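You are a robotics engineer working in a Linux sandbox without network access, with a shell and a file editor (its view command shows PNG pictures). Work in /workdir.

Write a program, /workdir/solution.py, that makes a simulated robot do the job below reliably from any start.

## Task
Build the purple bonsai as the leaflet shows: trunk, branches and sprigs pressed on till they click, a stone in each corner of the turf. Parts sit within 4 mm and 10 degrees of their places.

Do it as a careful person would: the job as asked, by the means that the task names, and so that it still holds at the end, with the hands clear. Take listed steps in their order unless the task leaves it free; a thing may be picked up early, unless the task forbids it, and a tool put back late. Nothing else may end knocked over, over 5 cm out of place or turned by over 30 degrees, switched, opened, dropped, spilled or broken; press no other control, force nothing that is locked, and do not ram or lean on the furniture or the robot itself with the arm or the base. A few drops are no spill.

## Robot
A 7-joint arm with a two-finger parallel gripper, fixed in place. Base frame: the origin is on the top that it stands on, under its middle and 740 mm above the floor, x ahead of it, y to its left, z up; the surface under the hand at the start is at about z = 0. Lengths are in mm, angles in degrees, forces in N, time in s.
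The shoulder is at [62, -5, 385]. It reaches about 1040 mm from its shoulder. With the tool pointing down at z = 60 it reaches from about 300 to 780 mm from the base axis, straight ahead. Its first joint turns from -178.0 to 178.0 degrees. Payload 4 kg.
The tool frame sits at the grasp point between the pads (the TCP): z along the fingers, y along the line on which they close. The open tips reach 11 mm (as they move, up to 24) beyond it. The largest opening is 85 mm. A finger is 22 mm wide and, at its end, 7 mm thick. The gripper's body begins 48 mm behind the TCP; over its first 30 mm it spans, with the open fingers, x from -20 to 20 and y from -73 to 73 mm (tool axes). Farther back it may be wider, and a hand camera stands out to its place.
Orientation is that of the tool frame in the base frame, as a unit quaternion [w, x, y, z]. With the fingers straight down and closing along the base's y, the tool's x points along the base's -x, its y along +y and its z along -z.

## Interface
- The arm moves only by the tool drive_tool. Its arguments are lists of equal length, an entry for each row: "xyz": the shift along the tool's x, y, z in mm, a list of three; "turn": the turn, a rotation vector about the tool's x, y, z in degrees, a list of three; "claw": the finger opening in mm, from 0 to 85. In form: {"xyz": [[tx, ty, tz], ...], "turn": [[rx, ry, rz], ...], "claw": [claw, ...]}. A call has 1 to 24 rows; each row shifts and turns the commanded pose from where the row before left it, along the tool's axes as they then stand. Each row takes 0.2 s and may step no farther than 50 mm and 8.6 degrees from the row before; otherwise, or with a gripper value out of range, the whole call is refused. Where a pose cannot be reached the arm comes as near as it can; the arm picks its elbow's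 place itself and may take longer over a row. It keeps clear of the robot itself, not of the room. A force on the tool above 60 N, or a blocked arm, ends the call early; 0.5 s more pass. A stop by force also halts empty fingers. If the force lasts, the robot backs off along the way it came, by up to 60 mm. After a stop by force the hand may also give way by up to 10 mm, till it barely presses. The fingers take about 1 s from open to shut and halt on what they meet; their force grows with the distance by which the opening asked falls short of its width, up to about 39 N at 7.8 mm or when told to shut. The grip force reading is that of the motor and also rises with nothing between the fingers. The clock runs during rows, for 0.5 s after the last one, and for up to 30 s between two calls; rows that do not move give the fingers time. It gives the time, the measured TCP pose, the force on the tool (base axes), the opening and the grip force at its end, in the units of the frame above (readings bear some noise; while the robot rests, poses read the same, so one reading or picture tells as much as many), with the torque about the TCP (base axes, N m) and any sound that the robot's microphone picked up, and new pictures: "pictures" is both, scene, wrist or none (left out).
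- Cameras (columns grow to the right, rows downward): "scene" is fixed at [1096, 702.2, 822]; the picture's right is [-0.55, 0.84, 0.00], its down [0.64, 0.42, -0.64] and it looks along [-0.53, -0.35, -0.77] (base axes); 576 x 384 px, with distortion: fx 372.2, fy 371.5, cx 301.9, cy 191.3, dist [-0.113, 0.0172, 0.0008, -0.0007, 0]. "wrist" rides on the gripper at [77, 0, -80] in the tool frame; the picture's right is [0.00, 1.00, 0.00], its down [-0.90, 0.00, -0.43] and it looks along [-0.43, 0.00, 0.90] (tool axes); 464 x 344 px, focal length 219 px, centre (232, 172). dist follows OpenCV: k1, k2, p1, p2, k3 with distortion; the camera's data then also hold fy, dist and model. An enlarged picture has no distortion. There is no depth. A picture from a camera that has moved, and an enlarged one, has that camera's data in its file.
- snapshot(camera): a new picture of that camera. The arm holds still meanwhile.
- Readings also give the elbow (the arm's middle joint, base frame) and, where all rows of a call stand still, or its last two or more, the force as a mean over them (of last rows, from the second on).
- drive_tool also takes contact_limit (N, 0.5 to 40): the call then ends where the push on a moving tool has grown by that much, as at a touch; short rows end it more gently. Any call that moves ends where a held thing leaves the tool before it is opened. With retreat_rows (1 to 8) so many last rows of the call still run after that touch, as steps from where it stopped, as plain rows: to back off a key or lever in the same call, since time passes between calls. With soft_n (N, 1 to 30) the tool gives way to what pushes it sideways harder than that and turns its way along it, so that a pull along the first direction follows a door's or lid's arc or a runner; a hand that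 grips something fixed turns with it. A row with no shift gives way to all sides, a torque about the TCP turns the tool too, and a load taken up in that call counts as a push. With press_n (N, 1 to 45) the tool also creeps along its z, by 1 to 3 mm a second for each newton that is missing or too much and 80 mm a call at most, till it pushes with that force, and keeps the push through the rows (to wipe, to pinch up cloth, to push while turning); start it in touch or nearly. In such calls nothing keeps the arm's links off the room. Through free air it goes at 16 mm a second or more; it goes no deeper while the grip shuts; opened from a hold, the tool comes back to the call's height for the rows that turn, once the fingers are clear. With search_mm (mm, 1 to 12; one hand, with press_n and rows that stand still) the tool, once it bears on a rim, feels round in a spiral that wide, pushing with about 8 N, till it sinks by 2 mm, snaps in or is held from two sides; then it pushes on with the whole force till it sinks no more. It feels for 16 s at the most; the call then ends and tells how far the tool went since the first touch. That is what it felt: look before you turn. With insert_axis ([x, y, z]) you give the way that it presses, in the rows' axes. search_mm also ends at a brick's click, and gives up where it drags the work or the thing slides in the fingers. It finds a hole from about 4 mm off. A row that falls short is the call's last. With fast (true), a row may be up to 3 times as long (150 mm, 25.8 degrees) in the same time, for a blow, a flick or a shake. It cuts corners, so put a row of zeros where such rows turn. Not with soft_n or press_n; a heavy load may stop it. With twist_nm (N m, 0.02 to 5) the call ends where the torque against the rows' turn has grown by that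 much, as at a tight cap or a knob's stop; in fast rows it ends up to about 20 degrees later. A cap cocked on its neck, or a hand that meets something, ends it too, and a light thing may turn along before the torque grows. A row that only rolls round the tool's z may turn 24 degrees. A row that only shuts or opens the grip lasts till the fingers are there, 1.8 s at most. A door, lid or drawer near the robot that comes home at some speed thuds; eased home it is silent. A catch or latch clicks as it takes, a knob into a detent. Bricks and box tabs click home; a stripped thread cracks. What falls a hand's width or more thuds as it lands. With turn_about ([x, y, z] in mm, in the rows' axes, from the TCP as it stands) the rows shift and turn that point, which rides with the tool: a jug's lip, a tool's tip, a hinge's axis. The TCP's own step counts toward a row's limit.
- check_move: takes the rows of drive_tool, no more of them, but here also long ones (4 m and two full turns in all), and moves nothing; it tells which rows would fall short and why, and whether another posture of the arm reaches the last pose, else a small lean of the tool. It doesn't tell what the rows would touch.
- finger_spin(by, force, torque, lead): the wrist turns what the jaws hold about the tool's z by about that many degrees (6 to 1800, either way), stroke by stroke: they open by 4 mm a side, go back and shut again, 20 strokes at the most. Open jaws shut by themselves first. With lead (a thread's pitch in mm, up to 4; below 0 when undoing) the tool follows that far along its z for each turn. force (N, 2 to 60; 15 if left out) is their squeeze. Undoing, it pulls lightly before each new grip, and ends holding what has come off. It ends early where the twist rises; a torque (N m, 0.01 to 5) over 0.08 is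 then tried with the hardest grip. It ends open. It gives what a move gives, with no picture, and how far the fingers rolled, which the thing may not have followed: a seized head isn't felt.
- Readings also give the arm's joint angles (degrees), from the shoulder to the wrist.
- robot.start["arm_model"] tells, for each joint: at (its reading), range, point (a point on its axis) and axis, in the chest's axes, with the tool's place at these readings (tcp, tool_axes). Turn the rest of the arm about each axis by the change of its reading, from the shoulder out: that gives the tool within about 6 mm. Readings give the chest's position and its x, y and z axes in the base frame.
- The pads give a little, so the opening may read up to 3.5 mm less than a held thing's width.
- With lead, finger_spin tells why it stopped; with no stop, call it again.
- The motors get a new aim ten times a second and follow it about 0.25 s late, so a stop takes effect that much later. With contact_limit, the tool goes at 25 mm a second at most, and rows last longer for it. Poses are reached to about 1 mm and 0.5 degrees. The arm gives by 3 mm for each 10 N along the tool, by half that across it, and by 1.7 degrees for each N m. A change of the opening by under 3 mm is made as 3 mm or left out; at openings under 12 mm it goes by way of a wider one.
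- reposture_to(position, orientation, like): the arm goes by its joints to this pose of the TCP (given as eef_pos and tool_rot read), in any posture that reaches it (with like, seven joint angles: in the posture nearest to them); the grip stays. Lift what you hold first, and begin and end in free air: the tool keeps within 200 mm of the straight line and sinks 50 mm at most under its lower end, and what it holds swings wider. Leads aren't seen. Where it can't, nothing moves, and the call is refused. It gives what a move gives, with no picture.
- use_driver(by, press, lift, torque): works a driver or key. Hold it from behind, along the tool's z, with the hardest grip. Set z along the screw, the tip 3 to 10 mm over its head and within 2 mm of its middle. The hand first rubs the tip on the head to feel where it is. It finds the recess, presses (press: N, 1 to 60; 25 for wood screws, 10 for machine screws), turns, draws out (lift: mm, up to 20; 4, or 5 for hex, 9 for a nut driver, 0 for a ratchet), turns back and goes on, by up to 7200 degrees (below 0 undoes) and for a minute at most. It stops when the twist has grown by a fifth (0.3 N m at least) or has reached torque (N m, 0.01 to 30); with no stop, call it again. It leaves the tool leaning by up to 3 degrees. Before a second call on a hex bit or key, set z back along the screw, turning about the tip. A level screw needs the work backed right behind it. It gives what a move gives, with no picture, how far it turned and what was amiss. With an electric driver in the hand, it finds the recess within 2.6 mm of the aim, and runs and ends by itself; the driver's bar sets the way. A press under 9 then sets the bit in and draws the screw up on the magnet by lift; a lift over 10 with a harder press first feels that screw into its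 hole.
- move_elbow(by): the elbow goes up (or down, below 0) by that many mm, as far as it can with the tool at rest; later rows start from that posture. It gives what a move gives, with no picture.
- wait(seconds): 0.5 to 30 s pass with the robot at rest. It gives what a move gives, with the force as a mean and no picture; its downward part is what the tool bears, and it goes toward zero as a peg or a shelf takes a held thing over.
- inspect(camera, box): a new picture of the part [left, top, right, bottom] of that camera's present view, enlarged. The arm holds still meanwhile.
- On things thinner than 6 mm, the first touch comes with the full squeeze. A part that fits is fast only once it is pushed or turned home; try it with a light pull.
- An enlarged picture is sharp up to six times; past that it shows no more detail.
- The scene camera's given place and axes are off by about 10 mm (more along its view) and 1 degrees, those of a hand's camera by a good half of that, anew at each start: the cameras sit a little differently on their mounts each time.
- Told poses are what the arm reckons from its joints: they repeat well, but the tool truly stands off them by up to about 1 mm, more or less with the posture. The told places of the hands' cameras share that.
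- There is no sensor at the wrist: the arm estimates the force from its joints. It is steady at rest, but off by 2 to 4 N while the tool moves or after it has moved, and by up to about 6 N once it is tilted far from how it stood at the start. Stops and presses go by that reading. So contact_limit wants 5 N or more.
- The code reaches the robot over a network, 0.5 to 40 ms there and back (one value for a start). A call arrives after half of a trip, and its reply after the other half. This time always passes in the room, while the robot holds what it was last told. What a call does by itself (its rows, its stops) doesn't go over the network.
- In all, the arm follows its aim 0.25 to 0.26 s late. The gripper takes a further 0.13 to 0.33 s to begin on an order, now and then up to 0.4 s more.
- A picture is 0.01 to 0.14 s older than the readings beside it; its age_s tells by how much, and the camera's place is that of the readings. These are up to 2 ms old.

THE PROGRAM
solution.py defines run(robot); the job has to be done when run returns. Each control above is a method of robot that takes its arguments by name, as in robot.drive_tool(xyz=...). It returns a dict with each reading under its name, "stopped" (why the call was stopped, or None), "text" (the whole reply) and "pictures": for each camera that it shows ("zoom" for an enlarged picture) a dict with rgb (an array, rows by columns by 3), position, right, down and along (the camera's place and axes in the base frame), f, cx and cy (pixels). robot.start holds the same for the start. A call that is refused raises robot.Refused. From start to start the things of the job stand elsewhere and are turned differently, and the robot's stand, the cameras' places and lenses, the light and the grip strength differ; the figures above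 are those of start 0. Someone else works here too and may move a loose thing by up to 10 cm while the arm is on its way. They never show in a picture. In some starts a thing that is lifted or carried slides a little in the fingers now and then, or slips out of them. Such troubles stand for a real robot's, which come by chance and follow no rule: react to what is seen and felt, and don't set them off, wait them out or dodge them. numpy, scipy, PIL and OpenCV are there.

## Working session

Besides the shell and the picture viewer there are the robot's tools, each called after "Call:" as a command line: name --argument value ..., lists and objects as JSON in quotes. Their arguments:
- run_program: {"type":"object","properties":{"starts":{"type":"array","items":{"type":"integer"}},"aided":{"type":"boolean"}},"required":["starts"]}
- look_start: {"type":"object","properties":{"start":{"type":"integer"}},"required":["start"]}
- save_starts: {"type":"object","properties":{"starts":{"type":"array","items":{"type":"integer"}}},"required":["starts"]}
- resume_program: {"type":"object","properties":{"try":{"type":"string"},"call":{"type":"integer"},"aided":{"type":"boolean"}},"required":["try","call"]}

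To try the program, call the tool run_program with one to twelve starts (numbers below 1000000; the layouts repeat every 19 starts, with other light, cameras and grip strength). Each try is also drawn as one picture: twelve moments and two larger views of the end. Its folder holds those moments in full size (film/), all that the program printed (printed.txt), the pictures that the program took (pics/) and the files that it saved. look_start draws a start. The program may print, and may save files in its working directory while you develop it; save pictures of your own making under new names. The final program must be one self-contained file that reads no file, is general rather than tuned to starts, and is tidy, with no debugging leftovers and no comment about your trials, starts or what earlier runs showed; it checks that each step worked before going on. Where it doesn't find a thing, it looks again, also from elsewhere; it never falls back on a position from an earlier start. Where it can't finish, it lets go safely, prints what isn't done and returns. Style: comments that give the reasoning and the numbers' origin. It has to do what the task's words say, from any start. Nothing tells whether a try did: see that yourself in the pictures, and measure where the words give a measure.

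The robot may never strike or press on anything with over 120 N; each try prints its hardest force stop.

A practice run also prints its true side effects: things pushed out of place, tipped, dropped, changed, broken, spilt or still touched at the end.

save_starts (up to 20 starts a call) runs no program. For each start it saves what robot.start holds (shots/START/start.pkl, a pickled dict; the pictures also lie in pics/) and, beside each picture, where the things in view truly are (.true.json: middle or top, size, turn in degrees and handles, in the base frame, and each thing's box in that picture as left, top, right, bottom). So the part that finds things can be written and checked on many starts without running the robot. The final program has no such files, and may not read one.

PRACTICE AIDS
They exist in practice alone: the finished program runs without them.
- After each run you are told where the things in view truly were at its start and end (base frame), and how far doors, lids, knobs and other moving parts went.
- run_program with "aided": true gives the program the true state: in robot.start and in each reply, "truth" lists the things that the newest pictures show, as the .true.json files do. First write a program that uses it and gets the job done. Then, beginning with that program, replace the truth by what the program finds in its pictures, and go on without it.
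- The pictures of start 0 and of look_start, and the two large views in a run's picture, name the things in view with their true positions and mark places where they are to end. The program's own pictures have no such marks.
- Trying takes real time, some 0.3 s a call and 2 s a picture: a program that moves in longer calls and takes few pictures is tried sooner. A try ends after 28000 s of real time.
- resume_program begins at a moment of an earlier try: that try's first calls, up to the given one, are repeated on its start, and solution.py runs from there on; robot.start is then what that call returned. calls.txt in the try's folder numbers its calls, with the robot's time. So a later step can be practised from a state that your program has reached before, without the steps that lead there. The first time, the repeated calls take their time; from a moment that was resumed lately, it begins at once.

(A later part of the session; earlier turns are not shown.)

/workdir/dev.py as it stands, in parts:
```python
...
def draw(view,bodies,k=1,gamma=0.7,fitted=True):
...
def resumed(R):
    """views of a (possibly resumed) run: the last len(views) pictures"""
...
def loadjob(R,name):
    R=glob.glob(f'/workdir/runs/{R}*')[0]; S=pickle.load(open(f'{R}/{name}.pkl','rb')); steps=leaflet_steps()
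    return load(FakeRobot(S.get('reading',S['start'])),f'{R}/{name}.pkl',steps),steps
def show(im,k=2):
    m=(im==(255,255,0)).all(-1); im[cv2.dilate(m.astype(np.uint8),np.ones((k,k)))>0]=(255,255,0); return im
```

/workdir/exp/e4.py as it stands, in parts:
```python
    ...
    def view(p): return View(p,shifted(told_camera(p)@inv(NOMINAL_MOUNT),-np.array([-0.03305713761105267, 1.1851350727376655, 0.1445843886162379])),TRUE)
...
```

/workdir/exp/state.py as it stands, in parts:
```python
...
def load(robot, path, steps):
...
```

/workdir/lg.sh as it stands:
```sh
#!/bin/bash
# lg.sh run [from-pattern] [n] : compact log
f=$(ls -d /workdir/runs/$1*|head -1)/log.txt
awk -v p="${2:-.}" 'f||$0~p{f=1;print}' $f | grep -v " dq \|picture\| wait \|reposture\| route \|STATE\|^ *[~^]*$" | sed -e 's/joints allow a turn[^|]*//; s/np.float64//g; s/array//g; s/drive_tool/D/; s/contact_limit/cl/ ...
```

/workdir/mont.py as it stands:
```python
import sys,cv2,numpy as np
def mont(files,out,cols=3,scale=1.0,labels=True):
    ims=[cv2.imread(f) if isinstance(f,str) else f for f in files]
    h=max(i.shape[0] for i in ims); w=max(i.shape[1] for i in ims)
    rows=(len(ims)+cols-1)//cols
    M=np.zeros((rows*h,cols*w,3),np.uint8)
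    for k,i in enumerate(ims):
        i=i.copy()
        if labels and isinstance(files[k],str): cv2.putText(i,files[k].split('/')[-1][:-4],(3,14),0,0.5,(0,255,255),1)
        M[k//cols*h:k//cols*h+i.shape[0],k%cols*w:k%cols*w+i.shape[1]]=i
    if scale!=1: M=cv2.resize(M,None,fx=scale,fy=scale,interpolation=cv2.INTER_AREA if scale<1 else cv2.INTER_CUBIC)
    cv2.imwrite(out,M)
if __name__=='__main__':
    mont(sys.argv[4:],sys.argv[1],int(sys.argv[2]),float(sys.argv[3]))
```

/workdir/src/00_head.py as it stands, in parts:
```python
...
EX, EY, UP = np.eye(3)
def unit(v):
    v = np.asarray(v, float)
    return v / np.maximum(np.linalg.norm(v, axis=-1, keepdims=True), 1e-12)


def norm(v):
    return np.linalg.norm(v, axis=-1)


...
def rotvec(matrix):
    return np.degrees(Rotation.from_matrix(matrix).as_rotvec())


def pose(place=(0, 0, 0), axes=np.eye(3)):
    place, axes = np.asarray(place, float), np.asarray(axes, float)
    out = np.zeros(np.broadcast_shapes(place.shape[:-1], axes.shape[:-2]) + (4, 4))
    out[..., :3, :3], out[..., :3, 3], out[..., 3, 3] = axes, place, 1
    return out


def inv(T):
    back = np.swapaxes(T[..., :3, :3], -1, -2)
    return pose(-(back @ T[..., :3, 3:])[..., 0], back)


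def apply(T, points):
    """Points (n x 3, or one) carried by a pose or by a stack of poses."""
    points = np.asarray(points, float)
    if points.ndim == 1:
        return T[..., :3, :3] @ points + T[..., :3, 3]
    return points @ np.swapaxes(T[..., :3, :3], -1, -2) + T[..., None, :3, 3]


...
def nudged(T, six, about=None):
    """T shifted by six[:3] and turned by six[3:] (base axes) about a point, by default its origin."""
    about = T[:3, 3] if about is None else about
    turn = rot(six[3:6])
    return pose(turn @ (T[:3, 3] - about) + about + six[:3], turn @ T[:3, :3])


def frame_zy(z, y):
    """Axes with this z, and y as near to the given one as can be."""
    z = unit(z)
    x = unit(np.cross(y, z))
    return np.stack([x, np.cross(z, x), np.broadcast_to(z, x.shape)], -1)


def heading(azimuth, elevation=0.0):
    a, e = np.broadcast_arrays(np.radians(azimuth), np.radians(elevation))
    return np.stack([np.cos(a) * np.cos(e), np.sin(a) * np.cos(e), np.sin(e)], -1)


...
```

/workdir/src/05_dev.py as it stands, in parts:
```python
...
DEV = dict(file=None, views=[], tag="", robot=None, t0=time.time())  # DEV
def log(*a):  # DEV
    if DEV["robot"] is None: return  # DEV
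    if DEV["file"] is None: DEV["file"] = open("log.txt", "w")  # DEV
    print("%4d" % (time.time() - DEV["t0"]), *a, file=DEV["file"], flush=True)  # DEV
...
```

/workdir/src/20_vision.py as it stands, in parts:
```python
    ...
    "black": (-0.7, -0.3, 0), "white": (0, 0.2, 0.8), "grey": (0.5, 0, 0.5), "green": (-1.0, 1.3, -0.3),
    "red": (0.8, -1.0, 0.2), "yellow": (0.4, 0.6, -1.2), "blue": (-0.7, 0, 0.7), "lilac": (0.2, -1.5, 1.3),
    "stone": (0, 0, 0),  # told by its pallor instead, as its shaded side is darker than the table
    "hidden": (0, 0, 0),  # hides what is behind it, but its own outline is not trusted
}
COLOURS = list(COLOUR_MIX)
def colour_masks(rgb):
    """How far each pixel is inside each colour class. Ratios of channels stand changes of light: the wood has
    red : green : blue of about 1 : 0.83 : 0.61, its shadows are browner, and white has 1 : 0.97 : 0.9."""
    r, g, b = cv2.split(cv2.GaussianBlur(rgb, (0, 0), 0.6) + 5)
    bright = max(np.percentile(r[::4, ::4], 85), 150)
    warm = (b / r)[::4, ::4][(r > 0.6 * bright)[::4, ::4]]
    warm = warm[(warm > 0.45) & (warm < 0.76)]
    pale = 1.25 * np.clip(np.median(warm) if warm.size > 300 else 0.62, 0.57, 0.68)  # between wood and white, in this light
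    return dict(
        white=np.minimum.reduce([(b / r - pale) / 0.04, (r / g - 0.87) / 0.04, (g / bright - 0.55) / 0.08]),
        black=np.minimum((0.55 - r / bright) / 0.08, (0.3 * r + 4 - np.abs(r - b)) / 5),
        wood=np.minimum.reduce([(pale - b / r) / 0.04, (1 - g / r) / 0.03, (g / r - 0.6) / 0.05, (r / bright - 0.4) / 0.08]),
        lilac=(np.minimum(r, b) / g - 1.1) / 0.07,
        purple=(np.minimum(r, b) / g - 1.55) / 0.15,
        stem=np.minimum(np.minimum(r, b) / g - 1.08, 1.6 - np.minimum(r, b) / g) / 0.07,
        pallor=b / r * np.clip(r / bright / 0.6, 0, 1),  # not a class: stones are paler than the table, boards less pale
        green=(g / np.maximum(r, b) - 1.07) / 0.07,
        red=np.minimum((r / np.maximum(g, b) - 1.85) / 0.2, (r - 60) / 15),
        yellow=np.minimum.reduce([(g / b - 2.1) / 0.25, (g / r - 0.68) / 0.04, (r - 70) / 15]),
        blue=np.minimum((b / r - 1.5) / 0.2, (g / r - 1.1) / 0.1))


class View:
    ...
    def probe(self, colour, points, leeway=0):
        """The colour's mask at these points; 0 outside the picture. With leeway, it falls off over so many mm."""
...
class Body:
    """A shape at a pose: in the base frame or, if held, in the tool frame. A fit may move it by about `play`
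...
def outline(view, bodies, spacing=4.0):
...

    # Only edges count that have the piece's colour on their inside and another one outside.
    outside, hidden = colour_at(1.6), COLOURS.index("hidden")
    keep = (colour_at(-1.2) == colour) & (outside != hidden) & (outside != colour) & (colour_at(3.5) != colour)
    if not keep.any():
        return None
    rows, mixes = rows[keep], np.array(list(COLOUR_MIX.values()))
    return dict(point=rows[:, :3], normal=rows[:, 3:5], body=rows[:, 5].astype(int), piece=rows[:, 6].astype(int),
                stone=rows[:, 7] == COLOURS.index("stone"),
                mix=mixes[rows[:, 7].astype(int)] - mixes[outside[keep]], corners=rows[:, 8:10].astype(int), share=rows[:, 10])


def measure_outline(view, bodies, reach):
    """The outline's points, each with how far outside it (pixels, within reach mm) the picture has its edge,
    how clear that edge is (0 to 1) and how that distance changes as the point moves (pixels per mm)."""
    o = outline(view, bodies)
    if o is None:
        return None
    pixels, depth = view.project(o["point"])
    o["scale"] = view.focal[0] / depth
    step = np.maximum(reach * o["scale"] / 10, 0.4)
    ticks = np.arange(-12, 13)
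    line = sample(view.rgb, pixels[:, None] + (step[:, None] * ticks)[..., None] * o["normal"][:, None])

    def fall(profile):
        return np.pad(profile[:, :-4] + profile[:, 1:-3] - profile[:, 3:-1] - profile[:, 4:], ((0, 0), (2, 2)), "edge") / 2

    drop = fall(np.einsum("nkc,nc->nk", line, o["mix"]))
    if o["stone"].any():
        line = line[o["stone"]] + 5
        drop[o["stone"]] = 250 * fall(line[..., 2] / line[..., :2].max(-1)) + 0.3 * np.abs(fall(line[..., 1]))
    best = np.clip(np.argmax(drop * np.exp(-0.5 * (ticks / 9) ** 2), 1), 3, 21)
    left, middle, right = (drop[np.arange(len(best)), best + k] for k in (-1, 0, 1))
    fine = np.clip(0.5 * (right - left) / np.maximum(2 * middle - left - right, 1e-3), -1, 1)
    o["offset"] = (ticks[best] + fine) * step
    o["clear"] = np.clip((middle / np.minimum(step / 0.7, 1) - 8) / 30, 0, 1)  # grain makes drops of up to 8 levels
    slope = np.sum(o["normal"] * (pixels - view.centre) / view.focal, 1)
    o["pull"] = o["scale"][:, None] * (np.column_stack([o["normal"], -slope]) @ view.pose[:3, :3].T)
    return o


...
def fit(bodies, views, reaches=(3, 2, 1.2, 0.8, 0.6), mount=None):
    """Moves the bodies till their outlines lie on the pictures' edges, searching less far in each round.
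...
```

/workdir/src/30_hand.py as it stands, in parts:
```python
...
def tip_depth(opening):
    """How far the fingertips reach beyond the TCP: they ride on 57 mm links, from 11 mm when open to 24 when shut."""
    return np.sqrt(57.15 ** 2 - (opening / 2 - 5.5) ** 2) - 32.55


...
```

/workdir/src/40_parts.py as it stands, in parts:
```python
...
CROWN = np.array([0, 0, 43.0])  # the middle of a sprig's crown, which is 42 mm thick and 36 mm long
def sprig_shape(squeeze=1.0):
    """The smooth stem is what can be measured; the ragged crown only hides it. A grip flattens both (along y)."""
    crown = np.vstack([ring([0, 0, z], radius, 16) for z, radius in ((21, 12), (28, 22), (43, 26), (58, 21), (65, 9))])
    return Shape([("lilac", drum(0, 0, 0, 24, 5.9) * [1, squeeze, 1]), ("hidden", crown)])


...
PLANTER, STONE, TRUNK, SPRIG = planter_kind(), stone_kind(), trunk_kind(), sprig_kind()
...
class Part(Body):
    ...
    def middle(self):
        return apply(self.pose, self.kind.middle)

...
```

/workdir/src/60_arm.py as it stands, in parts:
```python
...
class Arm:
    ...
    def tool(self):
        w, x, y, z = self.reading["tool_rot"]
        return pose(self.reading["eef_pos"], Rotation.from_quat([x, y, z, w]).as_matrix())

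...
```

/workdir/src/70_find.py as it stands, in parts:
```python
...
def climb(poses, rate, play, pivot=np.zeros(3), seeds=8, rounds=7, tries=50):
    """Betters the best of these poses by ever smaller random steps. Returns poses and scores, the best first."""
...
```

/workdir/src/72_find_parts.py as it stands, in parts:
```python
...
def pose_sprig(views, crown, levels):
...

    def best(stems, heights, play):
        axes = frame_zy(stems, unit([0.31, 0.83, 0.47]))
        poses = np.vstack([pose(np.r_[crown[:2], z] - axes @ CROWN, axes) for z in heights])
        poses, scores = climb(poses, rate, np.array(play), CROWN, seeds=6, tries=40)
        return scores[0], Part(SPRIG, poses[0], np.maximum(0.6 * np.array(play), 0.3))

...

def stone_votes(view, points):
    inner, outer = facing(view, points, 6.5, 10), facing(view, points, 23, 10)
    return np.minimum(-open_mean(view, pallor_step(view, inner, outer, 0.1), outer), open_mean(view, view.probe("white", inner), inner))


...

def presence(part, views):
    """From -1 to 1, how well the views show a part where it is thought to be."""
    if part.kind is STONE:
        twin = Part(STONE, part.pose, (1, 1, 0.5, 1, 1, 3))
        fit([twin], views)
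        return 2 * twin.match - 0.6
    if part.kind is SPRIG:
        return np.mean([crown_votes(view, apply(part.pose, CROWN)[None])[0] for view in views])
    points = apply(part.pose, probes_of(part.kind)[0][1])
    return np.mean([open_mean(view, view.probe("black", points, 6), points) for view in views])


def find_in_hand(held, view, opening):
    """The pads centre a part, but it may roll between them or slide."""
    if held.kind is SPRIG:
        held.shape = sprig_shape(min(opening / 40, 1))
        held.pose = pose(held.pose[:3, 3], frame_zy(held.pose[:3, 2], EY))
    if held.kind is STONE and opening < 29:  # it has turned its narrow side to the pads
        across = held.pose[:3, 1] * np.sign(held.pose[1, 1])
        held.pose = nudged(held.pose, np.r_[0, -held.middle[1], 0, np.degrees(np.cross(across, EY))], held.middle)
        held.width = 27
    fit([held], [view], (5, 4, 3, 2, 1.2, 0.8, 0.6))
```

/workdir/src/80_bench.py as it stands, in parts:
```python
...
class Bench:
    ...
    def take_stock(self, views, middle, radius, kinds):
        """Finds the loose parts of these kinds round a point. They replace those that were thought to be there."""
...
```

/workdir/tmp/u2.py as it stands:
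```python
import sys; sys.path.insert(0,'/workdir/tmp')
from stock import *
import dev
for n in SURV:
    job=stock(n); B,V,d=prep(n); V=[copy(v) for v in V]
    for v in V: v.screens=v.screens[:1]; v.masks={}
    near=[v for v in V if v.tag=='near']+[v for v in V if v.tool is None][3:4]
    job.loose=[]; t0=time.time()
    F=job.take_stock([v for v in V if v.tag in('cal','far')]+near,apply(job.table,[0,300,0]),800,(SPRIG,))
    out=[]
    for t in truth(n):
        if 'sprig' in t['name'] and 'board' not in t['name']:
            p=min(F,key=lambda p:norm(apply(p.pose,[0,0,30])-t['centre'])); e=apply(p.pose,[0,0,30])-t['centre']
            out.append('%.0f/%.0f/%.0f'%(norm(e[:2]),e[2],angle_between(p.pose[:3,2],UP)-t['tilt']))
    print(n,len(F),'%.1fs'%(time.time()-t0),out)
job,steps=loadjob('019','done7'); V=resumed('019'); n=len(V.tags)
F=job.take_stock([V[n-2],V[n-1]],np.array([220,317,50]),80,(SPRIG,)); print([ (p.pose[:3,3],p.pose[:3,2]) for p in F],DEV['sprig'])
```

```bash
cd /workdir && W=300 ./lg.sh 020 . 200 | grep -v "D {} ->" | cut -c1-300 | head -70
```

```text
 294 ===== sprig on the forked branch's pin 1
 294 ranks [ 3.3 60. 5.4 20.6 1.7 1.9 20.7 1.2 2.9 2. ]
 302 stock [('sprig', 220, 314, 41, 0)] 10
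 302 located [219.8 314.2 41.5] match 0.00 0 [0. 0. 1.]
 302 truth [([220.0, 317.0, 44.0], 180.0, 0)] ('mine', ([219.4, 314.4, 44. ]), [0.94, -0.35, 0.0], [0.0, 0.0, 1.0])
 305 stock [('sprig', 213, 315, 43, 31)] 10
 305 located [212.7 315. 43.1] match 0.00 1 [0.5 0.2 0.9]
 305 truth [([220.0, 317.0, 44.0], 180.0, 0)] ('mine', ([213.5, 315.6, 45.4]), [0.88, -0.07, -0.48], [0.48, 0.2, 0.85])
 310 stock [('sprig', 215, 316, 47, 19)] 10
 310 located [215.4 315.7 47.2] match 0.07 14 [0.3 0.2 0.9]
 310 truth [([220.0, 317.0, 44.0], 180.0, 0)] ('mine', ([215.9, 315.9, 49.6]), [0.78, 0.53, -0.34], [0.28, 0.19, 0.94])
 310 pick 319 seat 480 both 317 best 1.1
 313 grip 333 cost 1.1 width 42.0 z in part [ 0.4 -0.4 -0.9] at [-3. 3. 50.3] z [ 0.2 -0.3 -0.9]
 314 sharpened ((0.5867157659061988), (0.7740224607169778)) match 0.08 38
 314 truth [([220.0, 317.0, 44.0], 180.0, 0)] ('mine', ([215.7, 315.8, 49.5]), [0.77, 0.53, -0.35], [0.29, 0.2, 0.94])
 316 D {'cl': 7} -> t756 [217.9, 320.7, 69.6] F[-0.1, -0.2, 2.3] w56.0 
 321 D {'cl': 25} -> t761 [217.4, 321.0, 109.7] F[0.9, -1.6, 0.7] w45.5 
 322 in hand [ 0.1 0. -0. ] [22.7 -0. 38.9] match 0.00 35 [1.1 1. 1.2 2.9 5.1 3. ]
 322 truth [([221.0, 316.0, 83.0], 177.0, 4)] ('mine', ([216. , 314.3, 88. ]), [0.95, -0.21, -0.25], [0.29, 0.2, 0.94])
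 322 bring [0.5 0.5 0.5 0.6]
 327 planter moved [ 1.5 -1.8 -0. ] 0.5006691734461024 match 0.38 448
 329 line up: held [-0. 0. 0.] [-0. -0. 0.] match 0.00 61 target [-0.2 -0.4 0. ] match 0.14 112
 329 truth [([539.0, 124.0, 257.0], 140.0, 18)] ('mine', ([532.5, 125.1, 260. ]), [0.71, -0.71, 0.0], [-0.0, -0.0, 1.0])
 332 D {'cl': 6} -> t773 [530.0, 129.0, 261.0] F[-0.9, -0.5, 4.1] w45.1 
 332 touch at [ 0.2 0.2 -0.9]
 334 D {'press_n': 8, 'insert_axis': [0.5003948989768806, 0.0008469798239128796, 0.8657968743897726]} -> t774 [529.7, 128.9, 256.3] F[1.1, -0.5, 3.3] w45.1 
 334 pressed 8 to [-0.1 0.1 -5.6]
 335 D {'press_n': 12, 'insert_axis': [0.49810260435676035, 0.0011699356535390948, 0.8671173085480299]} -> t776 [529.8, 128.4, 246.5] F[1.1, -0.3, 3.1] w45.1 
 335 pressed 12 to [ -0. -0.4 -15.4]
 336 rested at [ 0.1 -0.3 -15.1]
 339 grip 335 cost 0.4 width 42.0 z in part [ 0.5 -0.1 -0.9] at [-4.1 1.1 50.3] z [ 0.2 -0.4 -0.9]
 340 Traceback (most recent call last):
 File "solution.py", line 2098, in run
 job.put(step); dump(job, "done%d" % k)
 File "solution.py", line 2051, in put
 if not clicked and not self.press_anew(step, clicks):
 File "solution.py", line 2026, in press_anew
 self.grasp(part, grips, cost + grips["cost"], q)
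 File "solution.py", line 1874, in grasp
 raise Trouble(f"the {kind.name} has been moved")
<run_path>.Trouble: the sprig has been moved
```

```bash
cd /workdir && cat > tmp/u1.py <<'E'
from dev import *
V=resumed('020'); print(len(V.tags),V.tags)
S=Part(SPRIG,pose([220,317,14]))
ims=[draw(V[k],[S] if k<6 else [],gamma=.8) for k in (2,3,4,5,6,8)]
mont(ims,'tmp/a.png',3)
E
python tmp/u1.py
```

```text
9 ['locate', 'locate', 'locate', 'locate', 'before', 'held', 'planter', 'lineup', 'before']
```

View /workdir/tmp/a.png

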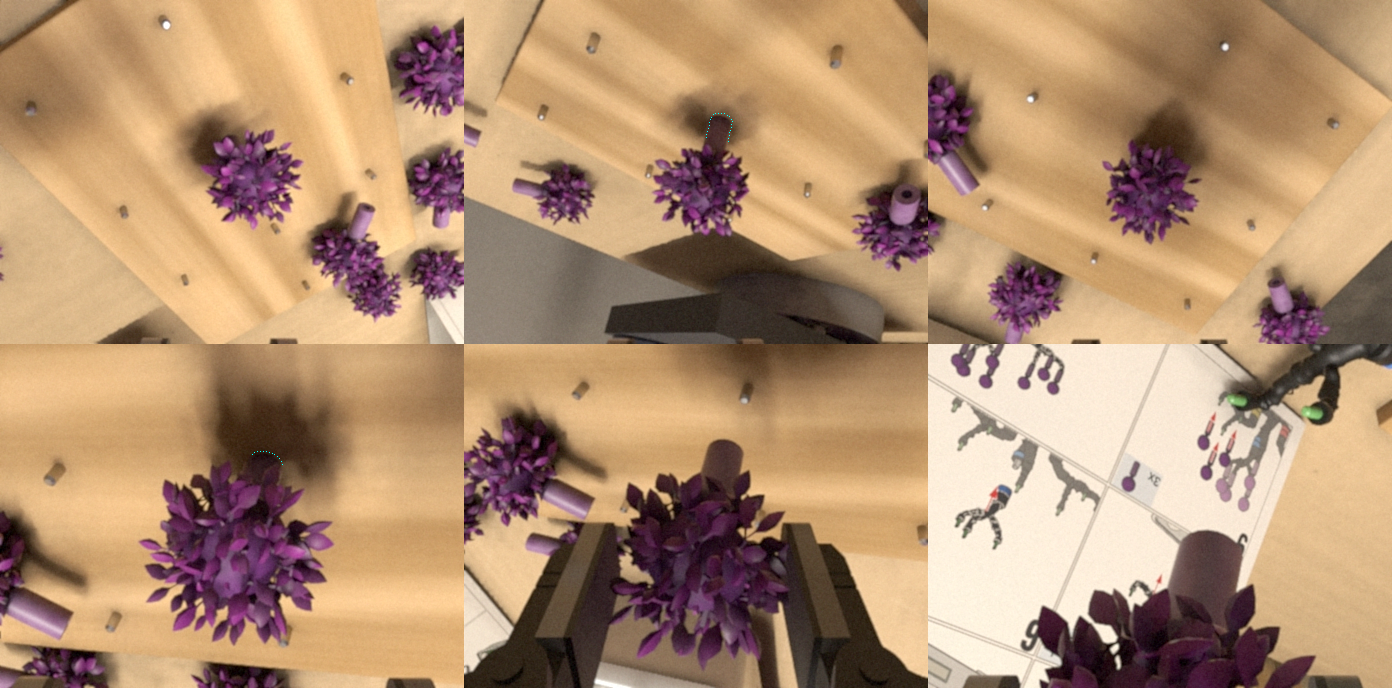

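```bash
cd /workdir && cat > tmp/u1.py <<'E'
from dev import *
V=resumed('020')
def s(k,u,v,name):
    c=V[k].rgb[v-2:v+3,u-2:u+3].mean((0,1)); r,g,b=c+5; print(name,c.round(),'r/g %.2f b/g %.2f mag %.2f'%(r/g,b/g,(r+b)/2/g))
s(3,253,128,'stem shade'); s(3,60,187,'stem lit'); s(3,275,110,'wood shade');s(5,265,117,'stem deep shade'); s(5,280,90,'wood deep shade'); s(5,45,272,'stem lit'); s(6,258,115,'held'); s(8,280,225,'held2'); s(8,250,225,'held2 left');s(8,200,120,'paper'); s(8,420,250,'table'); s(3,60,300,'floor'); s(3,260,270,'dark wood'); s(8,350,40,'black'); s(8,300,320,'crown'); s(6,240,220,'crown'); s(2,250,175,'crown')
E
python tmp/u1.py
```

```text
stem shade [54. 31. 30.] r/g 1.66 b/g 0.97 mag 1.32
stem lit [127.  86. 111.] r/g 1.44 b/g 1.27 mag 1.36
wood shade [142. 104.  69.] r/g 1.35 b/g 0.68 mag 1.01
stem deep shade [27. 13. 14.] r/g 1.82 b/g 1.06 mag 1.44
wood deep shade [49. 29. 16.] r/g 1.58 b/g 0.61 mag 1.10
stem lit [132.  89. 118.] r/g 1.45 b/g 1.30 mag 1.38
held [54. 33. 32.] r/g 1.57 b/g 0.97 mag 1.27
held2 [62. 44. 43.] r/g 1.35 b/g 0.97 mag 1.16
held2 left [96. 72. 69.] r/g 1.31 b/g 0.95 mag 1.13
paper [223. 213. 200.] r/g 1.05 b/g 0.94 mag 1.00
table [212. 169. 118.] r/g 1.24 b/g 0.71 mag 0.97
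floor [122. 108.  94.] r/g 1.12 b/g 0.88 mag 1.00
dark wood [41. 27. 17.] r/g 1.43 b/g 0.68 mag 1.05
black [39. 33. 27.] r/g 1.15 b/g 0.84 mag 0.99
crown [41. 12. 24.] r/g 2.67 b/g 1.68 mag 2.17
crown [35. 16. 31.] r/g 1.93 b/g 1.72 mag 1.82
crown [109.  56. 112.] r/g 1.88 b/g 1.93 mag 1.91
```

```bash
cd /workdir && python - <<'E'
p='src/20_vision.py'; s=open(p).read()
s=s.replace('''"blue": (-0.7, 0, 0.7), "lilac": (0.2, -1.5, 1.3),
    "stone": (0, 0, 0),  # told by its pallor instead, as its shaded side is darker than the table
''','''"blue": (-0.7, 0, 0.7),
    "stone": (0, 0, 0), "lilac": (0, 0, 0),  # told by their hue instead, as their shaded sides are darker than the table
''')
s=s.replace('''    return dict(
        white=''','''    # A stem has 1.45 : 1 : 1.3 in the light, but 1.35 to 1.8 : 1 : 0.97 in its crown's shade; leaves are deeper purple.
    lilac = np.maximum((np.minimum(r, b) / g - 1.1) / 0.07, np.minimum.reduce([(b / g - 0.86) / 0.06, (r / g - 1.24) / 0.06, (2.1 - r / b) / 0.2]))
    return dict(
        white=''')
s=s.replace('''        lilac=(np.minimum(r, b) / g - 1.1) / 0.07,
''','''        lilac=lilac,
''')
s=s.replace('''        stem=np.minimum(np.minimum(r, b) / g - 1.08, 1.6 - np.minimum(r, b) / g) / 0.07,
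''','''        stem=np.minimum(lilac, (1.6 - (r + b) / 2 / g) / 0.07),
''')
s=s.replace('''                stone=rows[:, 7] == COLOURS.index("stone"),
''','''                stone=rows[:, 7] == COLOURS.index("stone"), lilac=rows[:, 7] == COLOURS.index("lilac"),
''')
s=s.replace('''    if o["stone"].any():
        line = line[o["stone"]] + 5
        drop[o["stone"]] = 250 * fall(line[..., 2] / line[..., :2].max(-1)) + 0.3 * np.abs(fall(line[..., 1]))
''','''    r, g, b = (line[o["stone"]] + 5).transpose(2, 0, 1)
    drop[o["stone"]] = 250 * fall(b / np.maximum(r, g)) + 0.3 * np.abs(fall(g))
    r, g, b = (line[o["lilac"]] + 8).transpose(2, 0, 1)
    hue = 200 * fall((r + b) / 2 / g)
    drop[o["lilac"]] = hue + np.clip(0.4 * np.abs(fall(g)), 0, 3 * np.maximum(hue, 0))
''')
open(p,'w').write(s)
E
cat > tmp/u3.py <<'E'
from dev import *
job,steps=loadjob('019','done7'); V=resumed('020')
for k in (2,3,4):
    F=job.take_stock([V[j] for j in range(1,k+1)],np.array([220,317,50]),80,(SPRIG,)); p=F[0]; print(p.pose[:3,3],p.pose[:3,2],np.array(DEV['sprig']))
    fit([p],p.views,(5,3,2,1.2,.8,.6)); print('  ',p.pose[:3,3],p.pose[:3,2],p.match,p.seen)
S=pickle.load(open(glob.glob('runs/020*/held8.pkl')[0],'rb')); T0=S['held'][1]
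ims=[]
for k in (6,8):
    for T in (T0,inv(V[6].tool)@pose([221,316,53],frame_zy([0,0.05,1],EY))):
        h=Part(SPRIG,T,(1.5,1.5,1.5,8,8,8)); h.held=True; h.pivot=CROWN
        fit([h],[V[k]],(8,6,5,4,3,2,1.2,.8,.6)); W=V[k].tool@h.pose; print(k,apply(W,[0,0,30]),W[:3,2],h.match,h.seen,h.spread)
        ims.append(show(draw(V[k],[h])))
mont(ims,'tmp/a.png',4,.7)
E
python tmp/u3.py; python tmp/u2.py
```

```text
[219.18 314.64  14.  ] [0. 0. 1.] [1.12 2.88 1.41 3.  ]
   [219.18 314.64  14.  ] [0. 0. 1.] 0.0 0
[219.85 318.56  14.  ] [0. 0. 1.] [0.95 3.27 1.27 2.9 ]
   [219.36 317.36  14.03] [0. 0. 1.] 0.6666666666666666 18
[219.88 318.04  14.  ] [0. 0. 1.] [0.47 3.13 0.95 2.97]
   [218.87 317.01  14.05] [0. 0. 1.] 0.7222222222222222 18
6 [216.48 316.91  87.52] [0.26 0.05 0.96] 0.11428571428571428 35 [1.5  1.2  1.5  4.37 7.98 6.97]
6 [221.12 316.54  83.23] [-0.01  0.1   1.  ] 1.0 19 [1.4  1.35 1.42 2.62 2.91 7.28]
8 [533.35 128.44 260.47] [-0.07 -0.2   0.98] 0.35294117647058826 68 [1.22 0.51 1.37 4.38 3.98 6.19]
8 [538.88 123.8  257.99] [-0.3   0.05  0.95] 1.0 36 [1.28 0.79 1.36 1.91 2.58 5.8 ]
0 10 3.4s ['3/0/0', '3/0/0', '12/4/-50', '2/0/0', '1/0/0', '1/0/0', '4/0/0']
3 10 3.4s ['11/1/-54', '1/0/0', '2/0/0', '2/0/0', '1/0/0', '2/0/0', '0/0/0']
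6 10 3.3s ['2/0/0', '4/0/0', '19/0/0', '2/0/0', '20/0/0', '1/0/0', '2/-1/-4']
9 10 3.2s ['3/0/0', '2/0/0', '3/0/0', '3/0/0', '25/0/0', '3/0/0', '4/0/0']
10 10 3.3s ['3/0/0', '1/0/0', '4/0/0', '2/0/0', '2/0/0', '4/-5/-141', '2/0/0']
12 10 3.2s ['2/0/0', '8/0/0', '2/0/0', '1/0/0', '3/0/0', '2/0/0', '14/0/0', '1/0/0']
16 10 3.2s ['2/0/0', '5/0/0', '1/0/0', '2/0/0', '2/-10/-33', '1/0/0', '1/0/-1']
18 10 3.2s ['3/0/0', '17/-4/-31', '1/0/0', '1/0/0', '2/0/0', '17/-1/-35', '3/0/0', '3/0/0', '18/-1/-35']
[(array([219.57, 314.6 ,  14.  ]), array([0., 0., 1.]))] [np.float64(1.0816271305084229), np.float64(2.875), np.float64(1.565335437655449), np.float64(2.9873909950256348)]
```

```bash
cd /workdir && python - <<'E'
p='src/72_find_parts.py'; s=open(p).read()
old=s[s.index('    def best(stems, heights, play):'):s.index('def stone_votes(')]
new='''    def best(stems, heights, play, handicap=0.0):
        """The probes only come near: a clear outline of the stem counts as well."""
        axes = frame_zy(stems, unit([0.31, 0.83, 0.47]))
        poses = np.vstack([pose(np.r_[crown[:2], z] - axes @ CROWN, axes) for z in heights])
        poses, scores = climb(poses, rate, np.array(play), CROWN, seeds=6, tries=40)
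        sprig = Part(SPRIG, poses[0], np.maximum(0.6 * np.array(play), 0.3))
        fit([sprig], nearest, (4, 3, 2, 1.2, 0.8))
        return scores[0] + sprig.match * min(sprig.seen / 20, 1) - handicap, sprig

    nearest = sorted((view for view in views if view.probe("open", crown[None])[0] > 0.5),
                     key=lambda view: norm(view.pose[:3, 3] - crown) / view.focal[0])[:4]
    azimuths = np.arange(0, 360, 10)
    ways = [best(heading(azimuths), levels + 21, [3, 3, 0, 0, 0, 10]), best([UP], levels + 43, [3, 3, 0, 0, 0, 0]),
            best([-UP], levels + 17, [3, 3, 0, 0, 0, 0]),
            best(np.vstack([heading(azimuths, e) for e in (-35, 0, 35)]), [crown[2]], [3, 3, 4, 10, 10, 10], 0.45)]
    DEV["sprig"] = [w[0] for w in ways]  # DEV
    return max(ways, key=lambda way: way[0])[1]


'''
s=s.replace(old,new)
old=s[s.index('def find_in_hand('):]
new='''def find_in_hand(held, view, opening, doubt):
    """The pads centre a part, but it may roll between them, turn or slide. If it is not found near where it is
    thought to be (within `doubt` times its play), fits start from farther and farther off."""
    kind, pinch = held.kind, np.array([0, 0, tip_depth(opening) - 9])
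    if kind is SPRIG:
        held.shape = sprig_shape(min(opening / 40, 1))
        held.pose = pose(held.pose[:3, 3], frame_zy(held.pose[:3, 2], EY))
        pinch = apply(held.pose, CROWN)
    if kind is STONE and opening < 29:  # it has turned its narrow side to the pads
        across = held.pose[:3, 1] * np.sign(held.pose[1, 1])
        held.pose = nudged(held.pose, np.r_[0, -held.middle[1], 0, np.degrees(np.cross(across, EY))], held.middle)
    random, trials = np.random.default_rng(0), []
    for count, scatter in ((1, 0), (8, 1), (20, 2)):
        for six in scatter * random.normal(size=(count, 6)) * [2, 0.3, 2, 5, 9, 5]:
            trial = Body(held.shape, nudged(held.pose, six, pinch), max(doubt, scatter) * HOLD_PLAY, True, apply(inv(held.pose), pinch))
            fit([trial], [view], (6, 5, 4, 3, 2, 1.2, 0.8, 0.6))
            moved = np.r_[apply(trial.pose, trial.pivot) - pinch, rotvec(trial.pose[:3, :3] @ held.pose[:3, :3].T)] / HOLD_PLAY
            trials.append((trial.match * min(trial.seen / 14, 1) - 0.015 * norm(moved), trial))
        score, best = max(trials, key=lambda trial: trial[0])
        if score > (0.7 if kind is SPRIG else 0.5):
            break
    log("   in hand tries", len(trials), "score %.2f" % score)  # DEV
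    if score > 0.25:
        held.pose, held.pivot = best.pose, best.pivot
    held.match, held.seen, held.spread = best.match, best.seen, best.spread
    return score > 0.25


'''
s=s.replace(old,new)
s=s.replace('def presence(part, views):','''HOLD_PLAY = np.array([1.2, 0.8, 1.2, 3, 5, 3])  # how far from where it was pinched a part is mostly found


def presence(part, views):''')
open(p,'w').write(s)
E
python tmp/u2.py
```

```text
0 10 4.6s ['3/0/0', '3/0/-0', '3/0/0', '2/-0/-0', '1/0/0', '1/-0/-0', '3/0/0']
3 10 4.7s ['1/0/0', '1/0/0', '1/1/-5', '1/-0/-0', '0/0/0', '2/0/0', '1/0/0']
6 10 4.6s ['1/-0/-0', '3/0/0', '20/-0/-0', '2/-0/-0', '20/0/0', '1/-0/-0', '2/-1/-4']
9 10 4.6s ['2/0/0', '3/0/0', '2/-0/-0', '3/-4/3', '25/-0/-0', '1/-0/-0', '2/-0/-0']
10 10 4.7s ['2/0/0', '1/0/0', '3/0/0', '1/-0/-0', '1/0/0', '16/-9/-90', '1/0/0']
12 10 4.7s ['2/0/0', '8/-0/-0', '1/0/0', '2/0/0', '3/0/0', '2/0/0', '14/-0/-0', '1/0/0']
16 10 4.6s ['1/-0/-0', '4/0/0', '1/-0/-0', '1/-0/-0', '2/-10/-34', '1/-0/-0', '1/-0/-1']
18 10 4.4s ['3/-0/-0', '2/0/0', '1/-0/-0', '1/0/-0', '1/0/0', '21/-0/-0', '3/0/0', '2/0/0', '21/-0/-0']
[(array([219.57, 314.64,  14.  ]), array([ 0., -0.,  1.]))] [np.float64(1.162708211589504), np.float64(2.875), np.float64(1.915335437655449), np.float64(2.5373909950256346)]
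```

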